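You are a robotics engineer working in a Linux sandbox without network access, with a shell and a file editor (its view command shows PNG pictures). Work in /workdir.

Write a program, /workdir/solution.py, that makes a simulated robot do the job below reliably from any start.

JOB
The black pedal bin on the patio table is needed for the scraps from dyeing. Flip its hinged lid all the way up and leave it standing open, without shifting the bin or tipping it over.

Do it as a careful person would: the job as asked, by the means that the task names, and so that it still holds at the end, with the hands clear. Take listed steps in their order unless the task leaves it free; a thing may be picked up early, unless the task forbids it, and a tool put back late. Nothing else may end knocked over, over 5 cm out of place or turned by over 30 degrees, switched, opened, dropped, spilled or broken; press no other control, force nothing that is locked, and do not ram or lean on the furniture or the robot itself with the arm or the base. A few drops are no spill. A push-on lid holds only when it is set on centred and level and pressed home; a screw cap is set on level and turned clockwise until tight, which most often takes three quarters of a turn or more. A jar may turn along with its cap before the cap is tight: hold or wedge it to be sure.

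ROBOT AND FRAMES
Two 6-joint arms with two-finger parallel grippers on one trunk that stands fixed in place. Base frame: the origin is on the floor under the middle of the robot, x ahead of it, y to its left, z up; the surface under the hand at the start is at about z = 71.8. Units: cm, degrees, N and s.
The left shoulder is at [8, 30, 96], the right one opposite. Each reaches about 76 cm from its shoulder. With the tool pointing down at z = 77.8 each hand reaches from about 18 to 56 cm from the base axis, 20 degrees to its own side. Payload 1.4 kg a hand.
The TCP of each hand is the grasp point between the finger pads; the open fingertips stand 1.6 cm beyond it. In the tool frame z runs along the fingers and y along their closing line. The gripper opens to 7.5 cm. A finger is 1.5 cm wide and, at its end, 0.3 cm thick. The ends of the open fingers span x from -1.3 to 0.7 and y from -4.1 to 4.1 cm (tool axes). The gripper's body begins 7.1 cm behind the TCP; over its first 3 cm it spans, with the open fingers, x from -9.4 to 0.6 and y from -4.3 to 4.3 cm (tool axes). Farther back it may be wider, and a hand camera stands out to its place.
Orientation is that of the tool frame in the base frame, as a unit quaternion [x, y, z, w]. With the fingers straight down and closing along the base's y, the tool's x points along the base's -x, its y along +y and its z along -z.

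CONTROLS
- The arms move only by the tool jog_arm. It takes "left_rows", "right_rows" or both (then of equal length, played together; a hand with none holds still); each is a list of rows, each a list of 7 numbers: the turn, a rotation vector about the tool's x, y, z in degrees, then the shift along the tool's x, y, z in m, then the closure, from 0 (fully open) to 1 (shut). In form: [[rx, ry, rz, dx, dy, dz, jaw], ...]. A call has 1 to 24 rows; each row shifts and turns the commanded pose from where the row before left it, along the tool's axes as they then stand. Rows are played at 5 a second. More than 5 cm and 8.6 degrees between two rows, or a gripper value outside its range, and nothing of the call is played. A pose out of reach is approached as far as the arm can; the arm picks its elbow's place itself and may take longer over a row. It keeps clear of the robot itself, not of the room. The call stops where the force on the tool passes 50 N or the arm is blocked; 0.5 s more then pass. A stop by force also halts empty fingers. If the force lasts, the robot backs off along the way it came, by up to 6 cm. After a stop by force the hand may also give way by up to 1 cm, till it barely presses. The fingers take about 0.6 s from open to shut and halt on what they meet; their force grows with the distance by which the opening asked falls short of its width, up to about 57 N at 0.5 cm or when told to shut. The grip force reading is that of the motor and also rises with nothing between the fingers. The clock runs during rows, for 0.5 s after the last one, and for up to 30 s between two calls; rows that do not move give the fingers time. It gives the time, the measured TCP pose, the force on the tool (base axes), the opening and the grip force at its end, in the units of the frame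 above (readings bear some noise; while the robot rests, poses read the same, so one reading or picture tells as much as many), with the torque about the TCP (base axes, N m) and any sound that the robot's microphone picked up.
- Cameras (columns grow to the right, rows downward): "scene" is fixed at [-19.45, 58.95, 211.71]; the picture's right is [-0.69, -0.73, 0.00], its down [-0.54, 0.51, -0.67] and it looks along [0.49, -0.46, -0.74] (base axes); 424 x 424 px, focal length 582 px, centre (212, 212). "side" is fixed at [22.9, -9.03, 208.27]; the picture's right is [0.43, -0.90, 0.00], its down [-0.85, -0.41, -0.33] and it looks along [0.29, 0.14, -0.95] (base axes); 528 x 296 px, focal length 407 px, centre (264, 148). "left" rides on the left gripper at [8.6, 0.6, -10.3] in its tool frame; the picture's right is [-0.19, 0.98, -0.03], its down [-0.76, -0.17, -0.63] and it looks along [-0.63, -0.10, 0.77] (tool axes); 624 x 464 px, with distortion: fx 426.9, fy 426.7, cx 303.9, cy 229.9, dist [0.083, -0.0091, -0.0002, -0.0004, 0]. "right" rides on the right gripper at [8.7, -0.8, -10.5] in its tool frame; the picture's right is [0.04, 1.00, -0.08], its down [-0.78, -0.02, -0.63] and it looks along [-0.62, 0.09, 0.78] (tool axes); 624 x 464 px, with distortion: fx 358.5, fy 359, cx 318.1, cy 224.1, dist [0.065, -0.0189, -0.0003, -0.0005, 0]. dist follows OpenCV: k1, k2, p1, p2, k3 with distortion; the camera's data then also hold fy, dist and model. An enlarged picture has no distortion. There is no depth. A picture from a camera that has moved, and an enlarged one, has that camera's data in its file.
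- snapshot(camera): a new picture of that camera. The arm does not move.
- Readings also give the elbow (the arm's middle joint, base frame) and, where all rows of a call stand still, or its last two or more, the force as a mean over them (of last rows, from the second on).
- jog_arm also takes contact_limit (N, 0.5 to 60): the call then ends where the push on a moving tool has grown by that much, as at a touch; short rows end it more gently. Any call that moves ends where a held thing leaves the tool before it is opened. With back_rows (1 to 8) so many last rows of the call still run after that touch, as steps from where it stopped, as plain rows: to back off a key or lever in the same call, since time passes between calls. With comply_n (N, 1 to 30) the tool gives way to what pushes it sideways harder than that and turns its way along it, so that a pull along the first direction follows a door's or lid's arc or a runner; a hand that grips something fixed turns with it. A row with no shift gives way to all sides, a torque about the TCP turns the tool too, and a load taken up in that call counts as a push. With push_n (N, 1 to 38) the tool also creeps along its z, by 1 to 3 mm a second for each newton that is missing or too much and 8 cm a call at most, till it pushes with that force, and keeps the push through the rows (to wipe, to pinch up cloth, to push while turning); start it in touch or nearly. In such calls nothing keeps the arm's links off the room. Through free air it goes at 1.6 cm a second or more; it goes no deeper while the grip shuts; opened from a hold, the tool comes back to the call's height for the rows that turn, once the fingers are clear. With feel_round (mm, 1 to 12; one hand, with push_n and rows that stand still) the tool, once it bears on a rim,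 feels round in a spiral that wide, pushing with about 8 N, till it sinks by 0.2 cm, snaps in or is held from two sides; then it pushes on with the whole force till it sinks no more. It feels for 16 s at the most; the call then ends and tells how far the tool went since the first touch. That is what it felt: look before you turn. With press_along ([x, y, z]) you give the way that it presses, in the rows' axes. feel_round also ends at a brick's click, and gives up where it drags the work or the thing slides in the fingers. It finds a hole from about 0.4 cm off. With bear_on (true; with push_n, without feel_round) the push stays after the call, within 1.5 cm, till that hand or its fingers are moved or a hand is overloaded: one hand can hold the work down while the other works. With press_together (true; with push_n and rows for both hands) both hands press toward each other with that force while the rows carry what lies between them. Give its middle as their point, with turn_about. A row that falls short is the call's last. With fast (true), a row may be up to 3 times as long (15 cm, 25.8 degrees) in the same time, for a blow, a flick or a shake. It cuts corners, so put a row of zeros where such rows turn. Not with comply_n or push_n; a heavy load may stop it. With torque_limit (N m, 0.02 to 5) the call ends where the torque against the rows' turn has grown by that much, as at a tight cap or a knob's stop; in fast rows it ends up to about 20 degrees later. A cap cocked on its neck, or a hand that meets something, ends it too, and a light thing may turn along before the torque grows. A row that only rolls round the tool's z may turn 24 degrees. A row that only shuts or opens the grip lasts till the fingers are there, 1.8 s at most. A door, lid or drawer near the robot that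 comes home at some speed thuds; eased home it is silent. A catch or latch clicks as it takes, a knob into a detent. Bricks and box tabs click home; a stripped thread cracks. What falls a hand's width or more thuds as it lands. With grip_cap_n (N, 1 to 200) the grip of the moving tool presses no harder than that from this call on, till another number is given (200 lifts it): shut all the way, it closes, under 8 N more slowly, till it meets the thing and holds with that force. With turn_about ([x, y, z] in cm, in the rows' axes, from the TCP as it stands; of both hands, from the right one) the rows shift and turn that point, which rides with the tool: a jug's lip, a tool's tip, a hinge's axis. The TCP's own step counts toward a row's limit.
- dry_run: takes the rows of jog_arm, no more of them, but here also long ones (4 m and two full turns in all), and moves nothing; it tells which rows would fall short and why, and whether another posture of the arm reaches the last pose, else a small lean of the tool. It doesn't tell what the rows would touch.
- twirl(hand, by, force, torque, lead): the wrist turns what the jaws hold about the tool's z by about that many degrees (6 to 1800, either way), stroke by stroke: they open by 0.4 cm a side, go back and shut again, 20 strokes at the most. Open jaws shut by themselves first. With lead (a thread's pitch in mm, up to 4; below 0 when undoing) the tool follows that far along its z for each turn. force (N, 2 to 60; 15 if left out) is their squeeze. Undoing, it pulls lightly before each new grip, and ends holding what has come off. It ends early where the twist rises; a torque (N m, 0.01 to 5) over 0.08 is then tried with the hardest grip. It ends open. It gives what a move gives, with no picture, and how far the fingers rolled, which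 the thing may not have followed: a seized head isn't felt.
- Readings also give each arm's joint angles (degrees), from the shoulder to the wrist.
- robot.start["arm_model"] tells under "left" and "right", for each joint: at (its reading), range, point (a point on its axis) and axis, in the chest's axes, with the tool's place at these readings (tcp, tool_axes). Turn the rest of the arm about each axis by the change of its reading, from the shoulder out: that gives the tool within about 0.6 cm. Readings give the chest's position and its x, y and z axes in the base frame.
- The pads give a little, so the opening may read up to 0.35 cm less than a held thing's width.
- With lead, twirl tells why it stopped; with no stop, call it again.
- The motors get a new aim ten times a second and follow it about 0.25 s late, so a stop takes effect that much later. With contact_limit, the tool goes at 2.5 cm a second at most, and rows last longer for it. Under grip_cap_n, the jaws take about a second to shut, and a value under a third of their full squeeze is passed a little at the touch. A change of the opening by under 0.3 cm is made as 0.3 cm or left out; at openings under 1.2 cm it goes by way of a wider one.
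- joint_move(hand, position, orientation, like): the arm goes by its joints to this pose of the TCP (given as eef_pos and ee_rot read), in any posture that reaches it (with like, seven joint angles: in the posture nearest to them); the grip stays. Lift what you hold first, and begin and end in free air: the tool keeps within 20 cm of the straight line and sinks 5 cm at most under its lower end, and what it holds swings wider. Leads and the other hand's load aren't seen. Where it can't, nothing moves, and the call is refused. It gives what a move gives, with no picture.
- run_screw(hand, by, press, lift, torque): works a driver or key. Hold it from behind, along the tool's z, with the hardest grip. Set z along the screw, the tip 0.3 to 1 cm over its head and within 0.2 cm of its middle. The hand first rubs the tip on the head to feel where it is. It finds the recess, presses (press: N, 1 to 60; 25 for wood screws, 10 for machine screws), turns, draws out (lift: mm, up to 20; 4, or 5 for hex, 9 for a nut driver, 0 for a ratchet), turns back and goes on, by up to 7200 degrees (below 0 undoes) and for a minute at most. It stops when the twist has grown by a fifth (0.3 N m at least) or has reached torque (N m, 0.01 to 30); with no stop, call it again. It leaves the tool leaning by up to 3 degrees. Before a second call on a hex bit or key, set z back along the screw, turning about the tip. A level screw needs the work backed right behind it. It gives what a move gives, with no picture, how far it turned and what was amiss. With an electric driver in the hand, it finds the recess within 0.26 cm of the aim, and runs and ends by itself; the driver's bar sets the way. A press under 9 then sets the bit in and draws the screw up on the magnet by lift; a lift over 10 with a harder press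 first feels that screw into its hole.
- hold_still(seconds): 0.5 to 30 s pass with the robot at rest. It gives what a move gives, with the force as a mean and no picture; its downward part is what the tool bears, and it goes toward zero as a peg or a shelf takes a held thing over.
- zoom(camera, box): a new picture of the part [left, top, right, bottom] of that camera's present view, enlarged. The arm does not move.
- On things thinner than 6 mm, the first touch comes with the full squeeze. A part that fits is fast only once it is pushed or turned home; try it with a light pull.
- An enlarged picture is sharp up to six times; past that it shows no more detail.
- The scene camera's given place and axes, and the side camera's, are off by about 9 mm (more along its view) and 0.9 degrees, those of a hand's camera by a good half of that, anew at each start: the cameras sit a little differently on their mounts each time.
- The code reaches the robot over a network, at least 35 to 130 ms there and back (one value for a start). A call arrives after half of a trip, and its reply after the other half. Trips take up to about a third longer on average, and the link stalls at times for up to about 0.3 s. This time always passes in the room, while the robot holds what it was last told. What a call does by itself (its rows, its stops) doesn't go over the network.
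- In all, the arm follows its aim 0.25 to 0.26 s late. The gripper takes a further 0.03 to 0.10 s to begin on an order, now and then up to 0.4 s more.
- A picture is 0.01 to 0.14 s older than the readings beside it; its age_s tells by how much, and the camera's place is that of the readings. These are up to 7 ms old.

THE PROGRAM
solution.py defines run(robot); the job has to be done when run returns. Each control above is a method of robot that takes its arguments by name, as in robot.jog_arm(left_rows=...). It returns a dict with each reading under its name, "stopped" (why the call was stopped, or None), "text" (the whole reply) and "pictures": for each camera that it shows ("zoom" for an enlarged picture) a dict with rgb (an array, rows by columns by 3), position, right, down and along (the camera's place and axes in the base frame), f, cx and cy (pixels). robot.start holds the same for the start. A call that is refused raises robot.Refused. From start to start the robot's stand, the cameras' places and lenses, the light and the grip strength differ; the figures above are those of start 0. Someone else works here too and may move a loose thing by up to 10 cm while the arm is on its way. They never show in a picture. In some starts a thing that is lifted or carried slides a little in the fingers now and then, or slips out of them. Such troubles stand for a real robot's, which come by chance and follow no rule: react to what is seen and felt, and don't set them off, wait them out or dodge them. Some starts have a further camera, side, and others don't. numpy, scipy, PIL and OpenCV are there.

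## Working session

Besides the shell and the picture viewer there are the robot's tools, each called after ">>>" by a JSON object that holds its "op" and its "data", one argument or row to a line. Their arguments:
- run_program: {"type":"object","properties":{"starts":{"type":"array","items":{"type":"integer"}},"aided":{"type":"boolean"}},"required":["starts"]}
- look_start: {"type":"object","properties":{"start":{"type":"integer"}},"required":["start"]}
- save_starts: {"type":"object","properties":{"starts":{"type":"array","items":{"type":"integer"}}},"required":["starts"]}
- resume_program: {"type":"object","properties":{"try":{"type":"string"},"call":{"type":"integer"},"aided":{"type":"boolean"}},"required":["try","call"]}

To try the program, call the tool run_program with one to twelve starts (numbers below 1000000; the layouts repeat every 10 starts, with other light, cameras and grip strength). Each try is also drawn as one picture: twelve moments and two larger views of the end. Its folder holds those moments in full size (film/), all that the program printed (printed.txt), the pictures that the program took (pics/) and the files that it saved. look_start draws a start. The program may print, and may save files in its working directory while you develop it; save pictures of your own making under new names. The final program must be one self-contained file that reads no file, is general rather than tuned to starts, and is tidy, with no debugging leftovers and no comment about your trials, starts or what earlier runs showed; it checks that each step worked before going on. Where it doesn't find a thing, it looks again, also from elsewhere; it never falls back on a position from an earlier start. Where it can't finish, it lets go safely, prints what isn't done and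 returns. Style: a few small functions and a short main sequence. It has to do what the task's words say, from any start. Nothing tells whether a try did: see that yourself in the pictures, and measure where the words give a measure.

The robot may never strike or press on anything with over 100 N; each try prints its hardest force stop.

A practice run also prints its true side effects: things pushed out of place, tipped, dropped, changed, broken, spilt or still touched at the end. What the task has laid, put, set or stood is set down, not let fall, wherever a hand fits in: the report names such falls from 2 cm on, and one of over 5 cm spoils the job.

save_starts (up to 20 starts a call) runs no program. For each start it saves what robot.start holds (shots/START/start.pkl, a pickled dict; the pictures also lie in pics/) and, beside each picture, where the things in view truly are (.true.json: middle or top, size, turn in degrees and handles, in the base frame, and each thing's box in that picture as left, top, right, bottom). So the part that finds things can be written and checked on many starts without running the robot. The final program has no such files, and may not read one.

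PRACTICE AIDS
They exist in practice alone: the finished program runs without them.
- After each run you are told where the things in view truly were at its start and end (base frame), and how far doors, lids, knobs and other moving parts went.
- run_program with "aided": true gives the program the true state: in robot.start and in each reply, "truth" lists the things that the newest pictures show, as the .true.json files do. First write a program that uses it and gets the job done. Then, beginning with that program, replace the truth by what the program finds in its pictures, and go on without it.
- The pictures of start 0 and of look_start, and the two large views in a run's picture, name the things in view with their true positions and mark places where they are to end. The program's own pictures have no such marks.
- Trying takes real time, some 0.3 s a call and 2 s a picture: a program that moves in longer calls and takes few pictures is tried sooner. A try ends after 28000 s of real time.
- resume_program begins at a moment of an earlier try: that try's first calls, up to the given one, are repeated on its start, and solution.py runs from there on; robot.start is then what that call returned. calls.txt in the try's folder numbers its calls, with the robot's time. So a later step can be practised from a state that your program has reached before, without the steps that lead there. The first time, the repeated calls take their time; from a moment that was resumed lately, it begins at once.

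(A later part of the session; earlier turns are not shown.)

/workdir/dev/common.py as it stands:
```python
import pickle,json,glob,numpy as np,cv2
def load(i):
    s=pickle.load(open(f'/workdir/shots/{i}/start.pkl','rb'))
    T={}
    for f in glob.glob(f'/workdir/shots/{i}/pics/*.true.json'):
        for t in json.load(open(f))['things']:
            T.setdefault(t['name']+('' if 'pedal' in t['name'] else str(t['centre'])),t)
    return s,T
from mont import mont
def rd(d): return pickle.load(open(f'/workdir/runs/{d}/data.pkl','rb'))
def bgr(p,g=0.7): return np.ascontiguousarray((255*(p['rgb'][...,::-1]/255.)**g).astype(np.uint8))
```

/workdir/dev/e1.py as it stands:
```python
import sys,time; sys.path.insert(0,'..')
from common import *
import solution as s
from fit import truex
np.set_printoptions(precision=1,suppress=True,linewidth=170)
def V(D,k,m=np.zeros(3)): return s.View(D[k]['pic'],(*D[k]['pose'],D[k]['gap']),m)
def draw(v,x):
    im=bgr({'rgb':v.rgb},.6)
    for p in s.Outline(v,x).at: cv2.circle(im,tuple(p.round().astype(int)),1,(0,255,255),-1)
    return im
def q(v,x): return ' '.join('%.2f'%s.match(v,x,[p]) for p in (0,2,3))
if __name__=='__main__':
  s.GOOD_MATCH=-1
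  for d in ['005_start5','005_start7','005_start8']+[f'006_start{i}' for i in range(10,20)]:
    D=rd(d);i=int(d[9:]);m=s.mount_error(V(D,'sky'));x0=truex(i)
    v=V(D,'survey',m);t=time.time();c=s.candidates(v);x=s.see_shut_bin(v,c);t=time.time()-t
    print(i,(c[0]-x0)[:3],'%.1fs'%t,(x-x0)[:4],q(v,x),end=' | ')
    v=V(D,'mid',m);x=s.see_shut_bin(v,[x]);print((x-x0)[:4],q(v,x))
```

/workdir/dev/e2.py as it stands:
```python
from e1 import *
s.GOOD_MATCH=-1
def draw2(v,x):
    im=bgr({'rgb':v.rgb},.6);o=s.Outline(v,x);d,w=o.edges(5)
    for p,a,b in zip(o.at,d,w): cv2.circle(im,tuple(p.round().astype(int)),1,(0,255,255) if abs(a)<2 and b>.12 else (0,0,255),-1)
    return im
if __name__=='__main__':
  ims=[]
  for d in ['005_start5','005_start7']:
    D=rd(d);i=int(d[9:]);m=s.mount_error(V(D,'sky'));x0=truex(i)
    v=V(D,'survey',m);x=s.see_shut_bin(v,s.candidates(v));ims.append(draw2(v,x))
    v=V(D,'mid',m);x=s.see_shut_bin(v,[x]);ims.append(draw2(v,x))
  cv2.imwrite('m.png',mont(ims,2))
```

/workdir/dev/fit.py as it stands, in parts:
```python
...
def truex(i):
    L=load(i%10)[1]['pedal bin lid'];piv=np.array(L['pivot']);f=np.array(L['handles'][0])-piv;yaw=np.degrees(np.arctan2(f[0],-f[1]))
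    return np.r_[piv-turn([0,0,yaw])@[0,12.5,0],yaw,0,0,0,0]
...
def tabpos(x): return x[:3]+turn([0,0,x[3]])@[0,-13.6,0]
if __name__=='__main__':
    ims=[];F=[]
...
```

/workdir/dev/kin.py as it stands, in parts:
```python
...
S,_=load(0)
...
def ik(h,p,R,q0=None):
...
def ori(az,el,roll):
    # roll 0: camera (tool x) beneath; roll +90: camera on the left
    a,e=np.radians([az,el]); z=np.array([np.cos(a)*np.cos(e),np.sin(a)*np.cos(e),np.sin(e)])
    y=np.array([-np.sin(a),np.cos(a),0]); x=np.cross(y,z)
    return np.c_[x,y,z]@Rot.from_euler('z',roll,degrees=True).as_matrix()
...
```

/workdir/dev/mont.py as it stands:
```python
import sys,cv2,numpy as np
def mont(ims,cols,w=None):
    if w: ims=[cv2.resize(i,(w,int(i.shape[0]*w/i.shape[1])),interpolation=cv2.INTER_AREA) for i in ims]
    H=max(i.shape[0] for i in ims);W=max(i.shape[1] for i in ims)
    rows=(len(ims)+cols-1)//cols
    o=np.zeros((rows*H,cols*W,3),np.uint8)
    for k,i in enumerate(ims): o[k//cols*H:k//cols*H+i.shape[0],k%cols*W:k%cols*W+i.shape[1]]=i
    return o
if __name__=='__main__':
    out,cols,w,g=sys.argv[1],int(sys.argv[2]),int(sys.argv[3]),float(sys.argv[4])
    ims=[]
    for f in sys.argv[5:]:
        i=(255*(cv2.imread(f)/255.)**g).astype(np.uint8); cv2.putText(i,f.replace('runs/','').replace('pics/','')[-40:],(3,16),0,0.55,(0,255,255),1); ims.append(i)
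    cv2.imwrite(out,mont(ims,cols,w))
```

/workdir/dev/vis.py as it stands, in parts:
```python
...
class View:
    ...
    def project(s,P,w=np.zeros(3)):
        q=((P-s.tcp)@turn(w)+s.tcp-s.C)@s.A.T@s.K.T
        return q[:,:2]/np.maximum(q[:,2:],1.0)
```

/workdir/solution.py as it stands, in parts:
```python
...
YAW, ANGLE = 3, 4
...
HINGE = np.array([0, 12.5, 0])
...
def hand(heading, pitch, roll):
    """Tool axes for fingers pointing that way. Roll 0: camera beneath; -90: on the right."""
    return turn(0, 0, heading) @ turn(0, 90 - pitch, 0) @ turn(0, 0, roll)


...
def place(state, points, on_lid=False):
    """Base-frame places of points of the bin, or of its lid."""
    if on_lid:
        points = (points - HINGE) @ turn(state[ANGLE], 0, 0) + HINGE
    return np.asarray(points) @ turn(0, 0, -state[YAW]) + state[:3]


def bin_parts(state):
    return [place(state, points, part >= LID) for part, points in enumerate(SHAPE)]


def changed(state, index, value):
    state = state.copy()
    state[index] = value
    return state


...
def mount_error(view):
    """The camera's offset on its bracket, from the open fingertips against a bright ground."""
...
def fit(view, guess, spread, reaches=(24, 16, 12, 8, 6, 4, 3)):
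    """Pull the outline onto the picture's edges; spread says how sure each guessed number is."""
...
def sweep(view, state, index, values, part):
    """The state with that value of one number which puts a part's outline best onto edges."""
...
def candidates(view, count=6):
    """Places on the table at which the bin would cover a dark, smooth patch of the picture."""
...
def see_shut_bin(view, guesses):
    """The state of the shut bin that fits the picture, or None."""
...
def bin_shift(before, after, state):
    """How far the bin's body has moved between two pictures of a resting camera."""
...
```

View /workdir/dev/m.png

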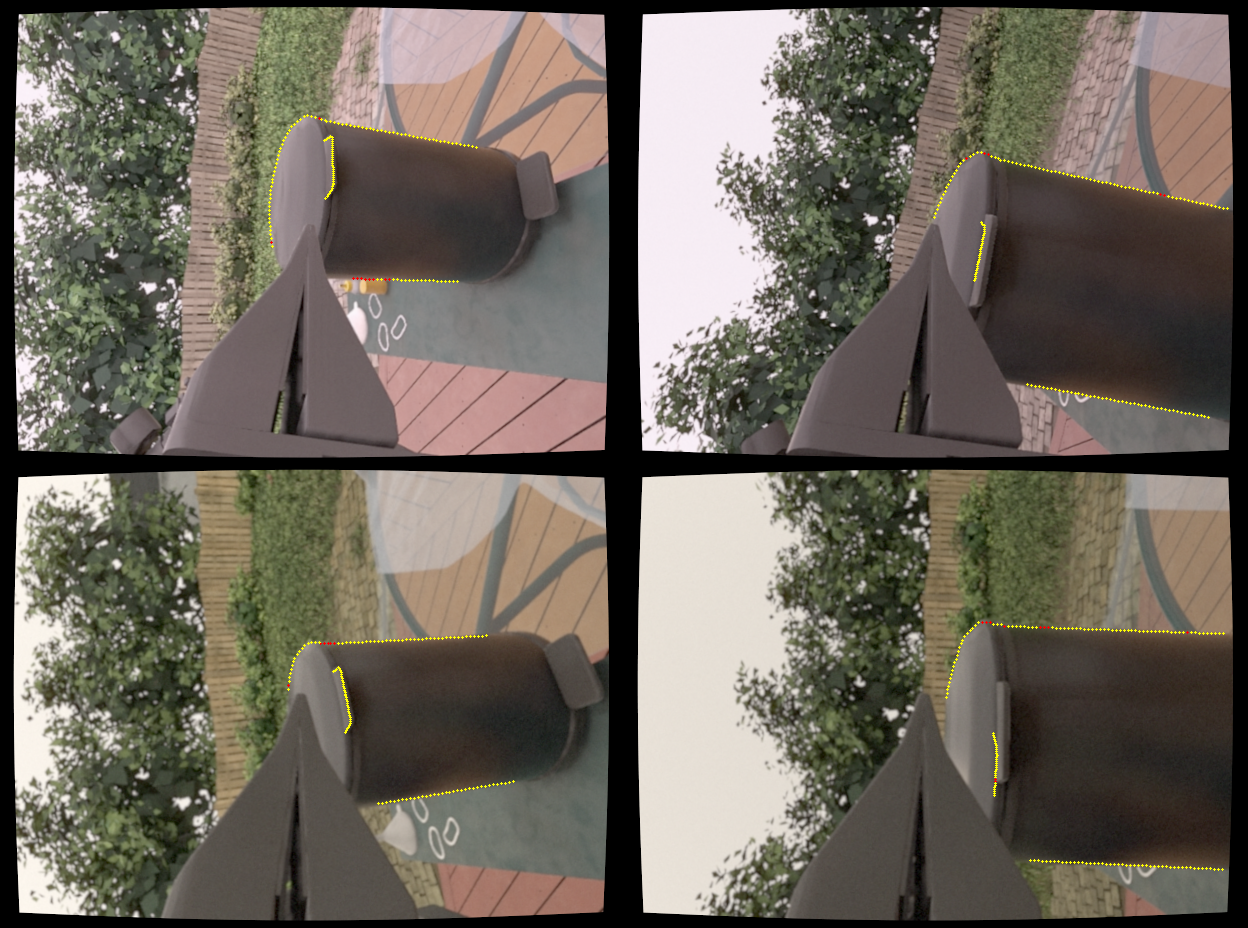

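```bash
cd /workdir/dev; cat > e4.py <<'E'
from e2 import *
ims=[]
for d in ['005_start5','005_start7','005_start8']:
    D=rd(d);i=int(d[9:]);m=s.mount_error(V(D,'sky'));x0=truex(i)
    v=V(D,'survey',m);x=s.see_shut_bin(v,s.candidates(v))
    l0=V(D,'left0');x[5:]=0
    y=s.fit(l0,x,[1,1,1,0,0,3,3,3],(32,24,16,12,8,6,4,3));print(i,y-x0,q(l0,y));ims.append(draw2(l0,y))
    for k in D:
        if k.startswith('left') and k!='left0':
            v=V(D,k);t=time.time();z=s.sweep(v,y,s.ANGLE,np.arange(0,110,1.),s.LID)
            z2=s.fit(v,z,[0,0,0,0,2,0,0,0],(4,3));t1=time.time()-t;t=time.time()
            sh=s.bin_shift(l0,v,y)
            T=D[k]['truth'].get('pedal bin lid',{})
            print(k,T.get('now'),np.array(T.get('pivot',[0,0,0]))-D['left0']['truth']['pedal bin lid']['pivot'],'est',z[4],'%.1f'%z2[4],q(v,z2),'shift %.2f'%sh,'t %.2f %.2f'%(t1,time.time()-t))
            if k in('left20','leftend'): ims.append(draw2(v,z2))
cv2.imwrite('m.png',mont(ims,3,520))
E
python3 e4.py
```

```text
5 [ 0.4 -0.4 -0.3 -1.1  0.   1.3 -3.1  0.1] 0.93 0.89 0.00
left20 13.7 [0. 0. 0.] est 14.0 13.8 0.94 0.91 0.00 shift 0.02 t 0.17 0.04
left80 78.0 [0. 0. 0.] est 77.0 77.6 0.93 0.82 0.23 shift 0.02 t 0.19 0.03
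left88 86.0 [0. 0. 0.] est 86.0 85.7 0.94 0.82 0.00 shift 0.02 t 0.18 0.03
left90 88.5 [0. 0. 0.] est 88.0 88.2 0.95 0.80 0.00 shift 0.02 t 0.18 0.03
left92 90.7 [0. 0. 0.] est 90.0 90.5 0.95 0.83 0.03 shift 0.02 t 0.18 0.03
left94 94.0 [0. 0. 0.] est 94.0 93.7 0.93 0.83 0.00 shift 0.02 t 0.17 0.03
left96 94.0 [0. 0. 0.] est 94.0 94.2 0.94 0.84 0.00 shift 0.04 t 0.17 0.03
left98 94.0 [0.2 0.2 0. ] est 96.0 96.1 0.83 0.56 0.00 shift 0.26 t 0.17 0.03
left100 94.0 [0.5 0.5 0. ] est 39.0 39.1 0.15 0.56 0.00 shift 0.60 t 0.17 0.03
leftend 94.0 [0.5 0.5 0. ] est 50.0 50.4 0.20 0.54 0.00 shift 0.55 t 0.18 0.03
7 [-0.1  0.  -0.2  0.8  0.  -3.2  2.4  0.7] 0.95 0.94 0.77
left20 13.7 [0. 0. 0.] est 13.0 13.4 0.93 0.73 0.03 shift 0.01 t 0.23 0.04
left80 78.1 [0. 0. 0.] est 76.0 75.7 0.94 0.68 0.00 shift 0.01 t 0.21 0.03
left88 86.4 [0. 0. 0.] est 84.0 84.4 0.94 0.64 0.00 shift 0.00 t 0.21 0.04
left90 88.5 [0. 0. 0.] est 86.0 86.5 0.94 0.62 0.00 shift 0.00 t 0.22 0.03
left92 90.8 [0. 0. 0.] est 89.0 88.9 0.93 0.65 0.00 shift 0.00 t 0.18 0.03
left94 93.8 [0. 0. 0.] est 92.0 92.1 0.93 0.55 0.00 shift 0.00 t 0.19 0.03
left96 94.0 [0.  0.1 0. ] est 92.0 92.5 0.93 0.53 0.00 shift 0.02 t 0.20 0.03
left98 94.0 [0.1 0.1 0. ] est 93.0 92.6 0.93 0.57 0.00 shift 0.11 t 0.17 0.03
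left100 94.0 [0.1 0.2 0. ] est 93.0 92.7 0.97 0.50 0.00 shift 0.28 t 0.17 0.03
left102 94.0 [0.2 0.4 0. ] est 93.0 92.9 0.78 0.55 0.00 shift 0.68 t 0.17 0.03
leftend 94.0 [0.2 0.4 0. ] est 93.0 92.7 0.68 0.50 0.00 shift 0.68 t 0.18 0.03
8 [ 1.2  0.3 -2.  -0.3  0.  -2.8  2.4  2.7] 1.00 0.24 0.81
left20 17.3 [0. 0. 0.] est 37.0 36.4 0.98 0.50 0.00 shift 0.00 t 0.18 0.03
left80 77.5 [0. 0. 0.] est 80.0 80.0 0.97 0.63 0.00 shift 0.00 t 0.18 0.03
left88 84.8 [0. 0. 0.] est 17.0 16.1 0.99 0.59 0.62 shift 0.00 t 0.18 0.03
left90 86.8 [0. 0. 0.] est 17.0 16.8 0.99 0.58 0.31 shift 0.00 t 0.18 0.03
left92 88.8 [0. 0. 0.] est 89.0 89.3 0.98 0.64 0.00 shift 0.00 t 0.18 0.03
left94 90.6 [0. 0. 0.] est 91.0 90.8 0.99 0.67 0.00 shift 0.00 t 0.18 0.04
left96 93.7 [0. 0. 0.] est 93.0 93.3 0.99 0.75 0.00 shift 0.00 t 0.21 0.03
left98 94.0 [0. 0. 0.] est 94.0 93.7 0.99 0.71 0.00 shift 0.02 t 0.20 0.03
left100 94.0 [0. 0. 0.] est 94.0 93.9 1.00 0.69 0.00 shift 0.11 t 0.30 0.04
left102 94.0 [0.1 0.2 0. ] est 94.0 94.1 1.00 0.65 0.00 shift 0.32 t 0.22 0.03
leftend 94.0 [0.1 0.2 0. ] est 94.0 94.1 1.00 0.55 0.00 shift 0.30 t 0.21 0.04
```

View /workdir/dev/m.png

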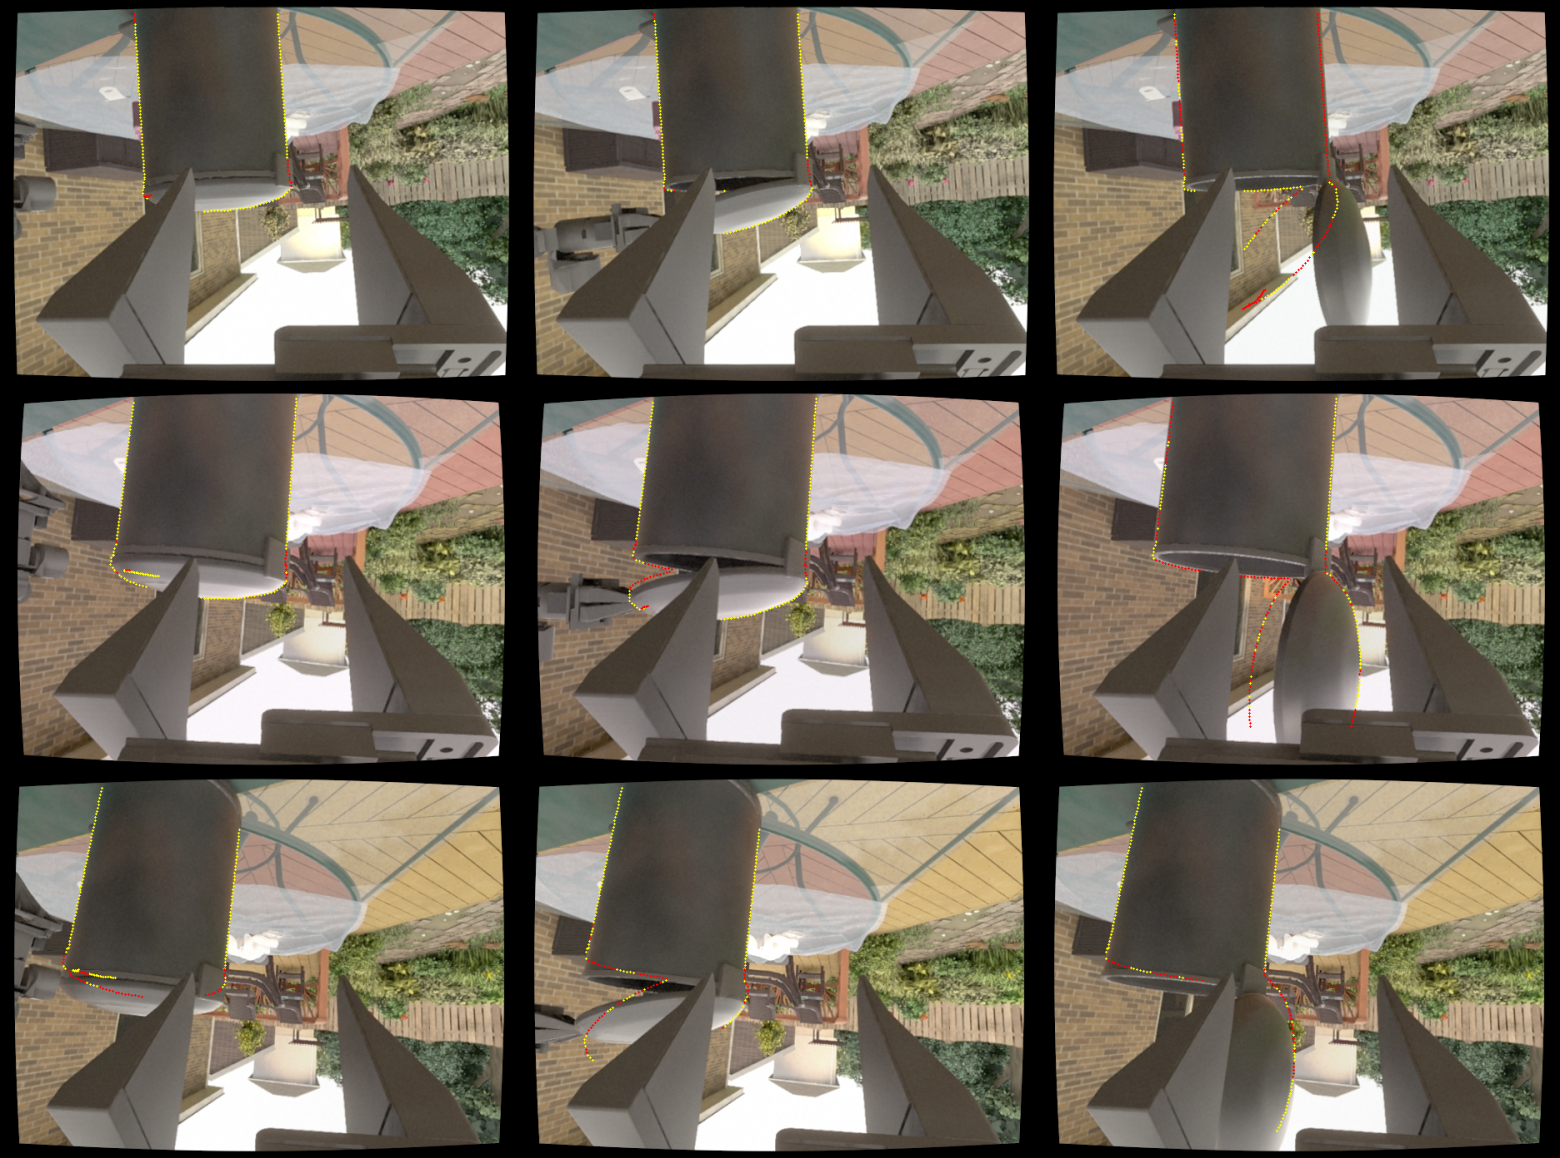

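```bash
cd /workdir/dev; cat > e5.py <<'E'
from e2 import *
ims=[]
for d in ['005_start7','005_start5']:
    D=rd(d);i=int(d[9:]);m=s.mount_error(V(D,'sky'));x0=truex(i)
    l0=V(D,'left0');print(x0,l0.eye,l0.tcp,D['left0']['pic']['f'],D['left94']['truth'])
    y=s.fit(l0,x0,[1,1,1,0,0,3,3,3],(32,24,16,12,8,6,4,3))
    v=V(D,'left94');y[4]=94;im=draw2(v,y)
    for p in v.project(s.bin_parts(y)[2][:72],y[5:]): cv2.circle(im,tuple(p.astype(int)),1,(255,0,0),-1)
    ims.append(cv2.resize(im[150:,100:500],None,fx=2,fy=2))
cv2.imwrite('m.png',mont(ims,2))
E
python3 e5.py
```

```text
[ 50.6  11.  106.9   2.    0.    0.    0.    0. ] [ 16.1  38.1 111.3] [ 28.1  32.1 110.8] 343.4 {'pedal bin lid': {'name': 'pedal bin lid', 'centre': [50.1, 25.8, 119.4], 'handles': [[50.2, 25.5, 133.1]], 'moves': 'turns', 'axis': [-1.0, -0.03, 0.0], 'pivot': [50.2, 23.5, 106.9], 'now': 93.8, 'shut_open': [0.0, 94.0]}, 'pedal bin': {'name': 'pedal bin', 'centre': [50.7, 11.0, 89.3], 'size': [25.0, 25.0, 34.5], 'yaw': 2.0, 'tilt': 0, 'foot_top_z': [72.0, 106.5]}}
[ 59.4   9.1 107.5  -0.4   0.    0.    0.    0. ] [ 16.   37.2 111.6] [ 28.1  32.  110.7] 351.9 {'pedal bin lid': {'name': 'pedal bin lid', 'centre': [59.5, 23.9, 120.0], 'handles': [[59.5, 23.6, 133.7]], 'moves': 'turns', 'axis': [-1.0, 0.01, 0.0], 'pivot': [59.5, 21.6, 107.5], 'now': 94.0, 'shut_open': [0.0, 94.0]}}
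```

View /workdir/dev/m.png

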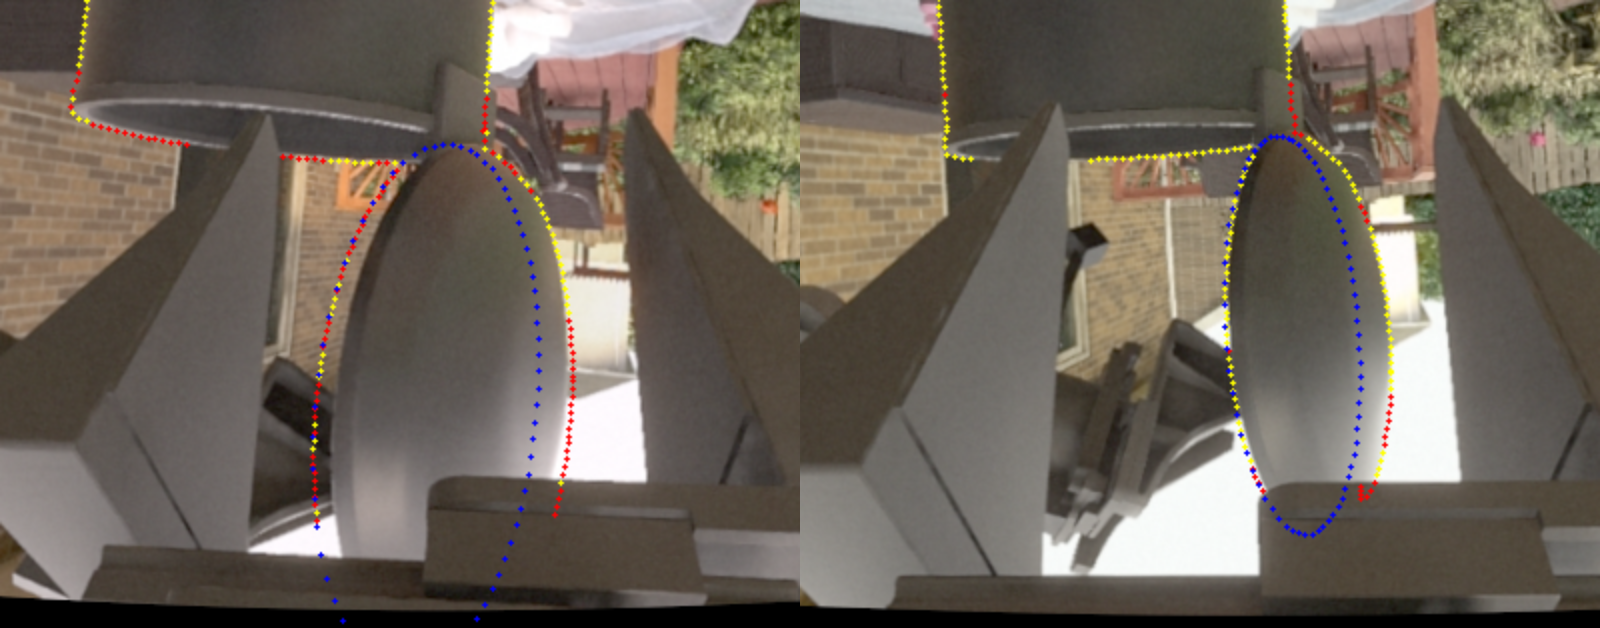

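```bash
cd /workdir/dev; cat kin.py; python3 - <<'E'
from fit import truex
import numpy as np
for i in range(10): print(i,truex(i)[:4].round(1))
E
cat ../runs/005_start5/log.txt | cut -c1-100; cat aided2.py | sed -n '/^def main/,$p'
```

```text
from common import *
from scipy.spatial.transform import Rotation as Rot
from scipy.optimize import least_squares
S,_=load(0)
J=[0,1,3,4,5,6]
def fk(h,q,pts=False):
    m=S['arm_model'][h]; R=np.eye(3); t=np.array([0,0,96.]);P=[]
    for k,j in enumerate(J):
        a=np.array(m['axis'][j]);p=np.array(m['point'][j])
        r=Rot.from_rotvec(a*np.radians(q[k]-m['at'][j])).as_matrix()
        P.append(R@p+t)
        t=t+R@(p-r@p); R=R@r
    o=(R@np.array(m['tcp'])+t, R@np.array(m['tool_axes']).T)
    return o+(np.array(P),) if pts else o
def ik(h,p,R,q0=None):
    m=S['arm_model'][h]; rg=np.array(m['range'])[J]
    def f(q):
        a,b=fk(h,q); return np.r_[a-p,20*Rot.from_matrix(b@R.T).as_rotvec()]
    best=None
    for s in ([q0] if q0 is not None else [])+[np.array(m['at'])[J],[0,20,90,0,90,90],[0,20,90,0,90,-90]]:
        r=least_squares(f,np.clip(s,rg[:,0]+.1,rg[:,1]-.1),bounds=(rg[:,0],rg[:,1]))
        if best is None or r.cost<best.cost: best=r
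        if best.cost<1e-4: break
    return best.x,np.sqrt(2*best.cost)
def ori(az,el,roll):
    # roll 0: camera (tool x) beneath; roll +90: camera on the left
    a,e=np.radians([az,el]); z=np.array([np.cos(a)*np.cos(e),np.sin(a)*np.cos(e),np.sin(e)])
    y=np.array([-np.sin(a),np.cos(a),0]); x=np.cross(y,z)
    return np.c_[x,y,z]@Rot.from_euler('z',roll,degrees=True).as_matrix()
np.set_printoptions(precision=1,suppress=True,linewidth=160)
0 [ 55.3   7.6 106.7  -1.1]
1 [ 50.2   3.3 106.2   0.9]
2 [ 53.9   3.2 107.5  -6.8]
3 [ 54.5   5.3 107.1   4.2]
4 [ 57.2   9.3 107.6   1.1]
5 [ 59.4   9.1 107.5  -0.4]
6 [ 58.5  11.9 106.4   5.9]
7 [ 50.6  11.  106.9   2. ]
8 [ 50.3   1.  107.3  -3.1]
9 [ 51.1   6.4 106.7  -2.6]
L e [ 0.1 -0.  -0.3] lid -0.0 [59.4, 9.1, 89.9]
S e [-0.   0.1 -0.2] lid -0.0 None
under e [-0.3 -0.1  0.3] lid -0.0 [59.4, 9.1, 89.9]
20 e [ 0.4 -0.3 -2.2] lid 13.7 [59.4, 9.1, 89.9]
32 e [ 0.3 -0.4 -0.8] lid 30.1 [59.4, 9.1, 89.9]
44 e [ 0.1 -0.5 -0.6] lid 42.6 [59.4, 9.1, 89.9]
56 e [ 0.  -0.3 -0.7] lid 53.4 [59.4, 9.1, 89.9]
68 e [ 0.  -1.   0.9] lid 65.9 [59.4, 9.1, 89.9]
80 e [-0.2 -0.8  1.2] lid 77.8 [59.4, 9.1, 89.9]
88 e [-0.1 -0.6  0.8] lid 85.9 [59.4, 9.1, 89.9]
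90 e [-0.2 -0.4  0.5] lid 88.5 [59.4, 9.1, 89.9]
92 e [-0.2 -0.3  0.4] lid 90.7 [59.4, 9.1, 89.9]
94 e [-0.3 -0.3  0.4] lid 93.7 None
96 e [-0.1 -0.5  0.5] lid 94.0 None
98 e [ 0.1 -0.7  0.4] lid 94.0 None
100 e [ 0.3 -0.8  0.4] lid 94.0 None
end e [ 0.4 -0.1 -0.6] lid 94.0 None
def main(robot):
    a=Arm(robot,'right'); l=Arm(robot,'left')
    l.go([([34,31,98],ori(0,-75,0),7.5),([28,32,111],ori(-22,-42,0),7.5)],say='L'); l.snap('left0')
    a.go([([40,-31,98],ori(0,-60,0),7.5),([40,-32,112],ori(10,-5,0),7.5)]); a.snap('sky')
    a.go([([42,-30,120],ori(38,-15,-92),7.5)],say='S'); a.snap('survey')
    T=truth(a.last); lid=T.get('pedal bin lid') or truth(robot.start)['pedal bin lid']
    piv=np.array(lid['pivot']); f=np.array(lid['handles'][0])-piv; f[2]=0; f/=np.linalg.norm(f); up=np.array([0,0,1.]); sx=np.cross(up,f)
    def front(r,h,az,g=7.5,el=0): 
        R=ori(az,el,-90); return (piv+r*f+h*up-1.6*R[:,2],R,g)
    def arc(th):
        t=np.radians(th);u=f*np.cos(t)+up*np.sin(t);n=up*np.cos(t)-f*np.sin(t)
        R=ori(np.interp(th,[20,45],[65,55]),np.interp(th,[20,55],[0,25]),np.interp(th,[28,48],[-90,-38]))
        r=np.interp(th,[56,82],[25.9,19.5]);x=np.interp(th,[56,82],[0,-1.5]);g=np.interp(th,[22,34],[0,7.5])
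        U=piv+r*u+x*sx;L=U+g*R[:,1]; d=max(0.3,(L-piv)@n+.75)
        return ((U+L)/2-d*n-1.6*R[:,2],R,g)
    a.go([front(38,7,50,el=-12)],say='mid'); a.snap('mid')
    a.go([front(31,0,60)]); a.snap('near')
    a.go([front(31,-3,60,0),front(27,-3,60,0)],step=1)
    tr=[]
    for r in np.arange(26.6,23.1,-.3):
        a.go([front(r,-3,60,0)]); p,R=a.pose(); tr.append([r,(p+1.6*R[:,2]-piv)@f,np.array(a.last['right_force'])@f])
    D['touch']=np.array(tr)
    a.go([front(31,-3,60,0)],step=1)
```

```bash
cd /workdir/dev; cat > k1.py <<'E'
import sys; sys.path.insert(0,'..')
from kin import *
import solution as s
from solution import *
from fit import truex
print(np.abs(hand(38,-15,-92)-ori(38,-15,-92)).max(), np.array(S['arm_model']['right']['range'])[J].tolist())
def front(x,r,h,az,el=0):
    R=hand(az,el,-90); return place(x,HINGE+[0,-r,h])-1.6*R[:,2],R,0
def arc(x,th,h0=65):
    R=hand(np.interp(th,[20,45],[h0,55]),np.interp(th,[20,55],[0,25]),np.interp(th,[28,48],[-90,-38]))
    r=np.interp(th,[56,82],[25.9,19.5]);xx=np.interp(th,[56,82],[0,-1.5]);g=np.interp(th,[22,34],[0,7.5])
    st=changed(x,ANGLE,th);U=place(st,HINGE+[xx,-r,0],True);n=place(st,HINGE+[xx,-r,1],True)-U
    L=U+g*R[:,1]; d=max(0.3,(L-U)@n+.75)
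    return ((U+L)/2-d*n-1.6*R[:,2],R,g)
if __name__=='__main__':
  for i in range(10):
    x=truex(i);print(i,x[:4])
    for nm,P in [('mid',front(x,38,7,50,-12)),('near',front(x,31,-3,60)),('a0',arc(x,0)),('a94',arc(x,94)),('a102',arc(x,102))]:
        q,e=ik('right',P[0],P[1])
        if i in(2,5,6,8) or e>.05: print('   ',nm,P[0],q,'%.2f'%e)
E
python3 k1.py
```

```text
1.1102230246251565e-16 [[-148.0, 173.0], [-88.0, 118.0], [2.0, 175.0], [-88.0, 88.0], [2.0, 178.0], [-118.0, 118.0]]
0 [ 55.26   7.6  106.7   -1.09]
1 [ 50.19   3.3  106.2    0.87]
2 [ 53.92   3.19 107.5   -6.8 ]
    mid [ 49.9  -23.33 114.83] [  -5.63   -8.52  115.01    4.13   36.16 -106.91] 0.00
    near [ 50.93 -16.57 104.5 ] [  2.15  11.24 136.09 -57.34  32.15 -90.  ] 0.00
    a0 [ 51.66 -11.57 106.75] [  8.57  11.82 128.66 -50.49  33.57 -90.  ] 0.00
    a94 [ 50.72  12.94 124.57] [ 43.15  25.7   83.26 -44.44  79.27 -32.93] 0.00
    a102 [ 51.    15.25 125.06] [ 44.97  29.89  75.88 -41.11  80.91 -33.72] 0.00
3 [ 54.51   5.33 107.1    4.16]
4 [ 57.24   9.3  107.6    1.09]
5 [ 59.4    9.1  107.5   -0.44]
    mid [ 58.2  -17.6  114.83] [   4.13    9.2    98.2    -0.43   45.4  -102.1 ] 0.00
    near [ 58.46 -10.78 104.5 ] [  9.86  25.74 115.29 -51.04  39.86 -90.  ] 0.00
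    a0 [ 58.63  -5.75 106.75] [ 14.86  26.82 107.45 -44.27  39.86 -90.  ] 0.00
    a94 [ 55.27  18.3  124.6 ] [ 44.02  44.41  53.24 -33.07  80.06 -33.31] 0.00
    a102 [ 55.29  20.64 125.15] [ 45.8   51.38  39.5  -26.17  81.66 -34.08] 0.00
6 [ 58.49  11.87 106.4    5.91]
    mid [ 60.1  -14.7  113.73] [   8.01   14.13   95.02   -3.2    49.13 -100.6 ] 0.00
    near [ 59.59  -7.92 103.4 ] [ 13.4   30.15 111.31 -51.46  43.4  -90.  ] 0.00
    a0 [ 59.19  -2.91 105.65] [ 18.21  30.56 104.43 -45.    43.21 -90.  ] 0.00
    a94 [ 53.53  20.48 123.53] [ 47.05  45.18  54.31 -34.7   82.8  -34.62] 0.00
    a102 [ 53.29  22.82 124.13] [ 48.93  51.51  41.58 -28.22  84.49 -35.42] 0.00
7 [ 50.63  11.01 106.9    1.97]
8 [ 50.33   1.02 107.3   -3.06]
    mid [ 47.97 -25.64 114.63] [ -10.62  -11.75  117.34    7.82   31.53 -110.27] 0.00
    near [ 48.55 -18.84 104.3 ] [ -1.96   7.08 141.87 -58.95  28.03 -90.  ] 0.00
    a0 [ 48.94 -13.81 106.55] [  5.32   6.31 135.89 -52.21  30.32 -90.  ] 0.00
    a94 [ 46.57  10.45 124.39] [ 44.59  15.29  97.9  -48.56  80.57 -33.56] 0.00
    a102 [ 46.7   12.78 124.91] [ 46.72  18.92  91.9  -46.05  82.5  -34.48] 0.00
9 [ 51.13   6.41 106.7   -2.62]
```

>>> {"op": "save_starts", "data": {
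  "starts": [900,911,922,933,944,955,966,977,988,999,9001,9012,9023,9034,9045,9056,9067,9078,9089,9090]
}}

```text
shots/900: start.pkl, pics/000_scene.true.json, pics/000_right.true.json, pics/000_left.true.json, pics/000_side.true.json
shots/911: start.pkl, pics/000_scene.true.json, pics/000_right.true.json, pics/000_left.true.json, pics/000_side.true.json
shots/922: start.pkl, pics/000_scene.true.json, pics/000_right.true.json, pics/000_left.true.json, pics/000_side.true.json
shots/933: start.pkl, pics/000_scene.true.json, pics/000_right.true.json, pics/000_left.true.json, pics/000_side.true.json
shots/944: start.pkl, pics/000_scene.true.json, pics/000_right.true.json, pics/000_left.true.json, pics/000_side.true.json
shots/955: start.pkl, pics/000_scene.true.json, pics/000_right.true.json, pics/000_left.true.json, pics/000_side.true.json
shots/966: start.pkl, pics/000_scene.true.json, pics/000_right.true.json, pics/000_left.true.json, pics/000_side.true.json
shots/977: start.pkl, pics/000_scene.true.json, pics/000_right.true.json, pics/000_left.true.json, pics/000_side.true.json
shots/988: start.pkl, pics/000_scene.true.json, pics/000_right.true.json, pics/000_left.true.json, pics/000_side.true.json
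shots/999: start.pkl, pics/000_scene.true.json, pics/000_right.true.json, pics/000_left.true.json, pics/000_side.true.json
shots/9001: start.pkl, pics/000_scene.true.json, pics/000_right.true.json, pics/000_left.true.json, pics/000_side.true.json
shots/9012: start.pkl, pics/000_scene.true.json, pics/000_right.true.json, pics/000_left.true.json, pics/000_side.true.json
shots/9023: start.pkl, pics/000_scene.true.json, pics/000_right.true.json, pics/000_left.true.json, pics/000_side.true.json
shots/9034: start.pkl, pics/000_scene.true.json, pics/000_right.true.json, pics/000_left.true.json, pics/000_side.true.json
shots/9045: start.pkl, pics/000_scene.true.json, pics/000_right.true.json, pics/000_left.true.json, pics/000_side.true.json
shots/9056: start.pkl, pics/000_scene.true.json, pics/000_right.true.json, pics/000_left.true.json, pics/000_side.true.json
shots/9067: start.pkl, pics/000_scene.true.json, pics/000_right.true.json, pics/000_left.true.json, pics/000_side.true.json
shots/9078: start.pkl, pics/000_scene.true.json, pics/000_right.true.json, pics/000_left.true.json, pics/000_side.true.json
shots/9089: start.pkl, pics/000_scene.true.json, pics/000_right.true.json, pics/000_left.true.json, pics/000_side.true.json
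shots/9090: start.pkl, pics/000_scene.true.json, pics/000_right.true.json, pics/000_left.true.json, pics/000_side.true.json
```

```bash
cd /workdir/dev; python3 - <<'E'
from common import *
import os
o=[]
for i in sorted(map(int,os.listdir('../shots'))):
    s,T=load(i);L=T.get('pedal bin lid',{});B=T.get('pedal bin',{})
    o.append((i,L.get('now'),B.get('centre'),B.get('size',[0])[0],B.get('yaw')))
for r in sorted(o,key=lambda r:r[0]%10): print(*r)
E
```

```text
0 -0.0 [55.2, 7.6, 89.0] 25.0 -1.0
10 -0.0 [55.2, 7.6, 89.0] 25.0 -1.0
900 -0.0 [55.2, 7.6, 89.0] 25.0 -1.0
9090 -0.0 [55.2, 7.6, 89.0] 25.0 -1.0
1 -0.0 [50.2, 3.3, 88.6] 25.0 1.0
11 -0.0 [50.2, 3.3, 88.6] 25.0 1.0
911 -0.0 [50.2, 3.3, 88.6] 25.0 1.0
9001 -0.0 [50.2, 3.3, 88.6] 25.0 1.0
2 -0.0 [53.9, 3.2, 89.9] 25.0 -7.0
12 -0.0 [53.9, 3.2, 89.9] 25.0 -7.0
922 -0.0 [53.9, 3.2, 89.9] 25.0 -7.0
9012 -0.0 [53.9, 3.2, 89.9] 25.0 -7.0
3 -0.0 [54.5, 5.3, 89.4] 25.0 4.0
13 -0.0 [54.5, 5.3, 89.4] 25.0 4.0
933 -0.0 [54.5, 5.3, 89.4] 25.0 4.0
9023 -0.0 [54.5, 5.3, 89.4] 25.0 4.0
4 -0.0 [57.3, 9.3, 90.0] 25.0 1.0
14 -0.0 [57.3, 9.3, 90.0] 25.0 1.0
944 -0.0 [57.3, 9.3, 90.0] 25.0 1.0
9034 -0.0 [57.3, 9.3, 90.0] 25.0 1.0
5 -0.0 [59.4, 9.1, 89.9] 25.0 0.0
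15 -0.0 [59.4, 9.1, 89.9] 25.0 0.0
955 -0.0 [59.4, 9.1, 89.9] 25.0 0.0
9045 -0.0 [59.4, 9.1, 89.9] 25.0 0.0
6 -0.0 [58.5, 11.9, 88.7] 25.0 6.0
16 -0.0 [58.5, 11.9, 88.7] 25.0 6.0
966 -0.0 [58.5, 11.9, 88.7] 25.0 6.0
9056 -0.0 [58.5, 11.9, 88.7] 25.0 6.0
7 -0.0 [50.7, 11.0, 89.3] 25.0 2.0
17 -0.0 [50.7, 11.0, 89.3] 25.0 2.0
977 -0.0 [50.7, 11.0, 89.3] 25.0 2.0
9067 -0.0 [50.7, 11.0, 89.3] 25.0 2.0
8 -0.0 [50.3, 1.0, 89.6] 25.0 -3.0
18 -0.0 [50.3, 1.0, 89.6] 25.0 -3.0
988 -0.0 [50.3, 1.0, 89.6] 25.0 -3.0
9078 -0.0 [50.3, 1.0, 89.6] 25.0 -3.0
9 -0.0 [51.1, 6.4, 89.0] 25.0 -3.0
19 -0.0 [51.1, 6.4, 89.0] 25.0 -3.0
999 -0.0 [51.1, 6.4, 89.0] 25.0 -3.0
9089 -0.0 [51.1, 6.4, 89.0] 25.0 -3.0
```

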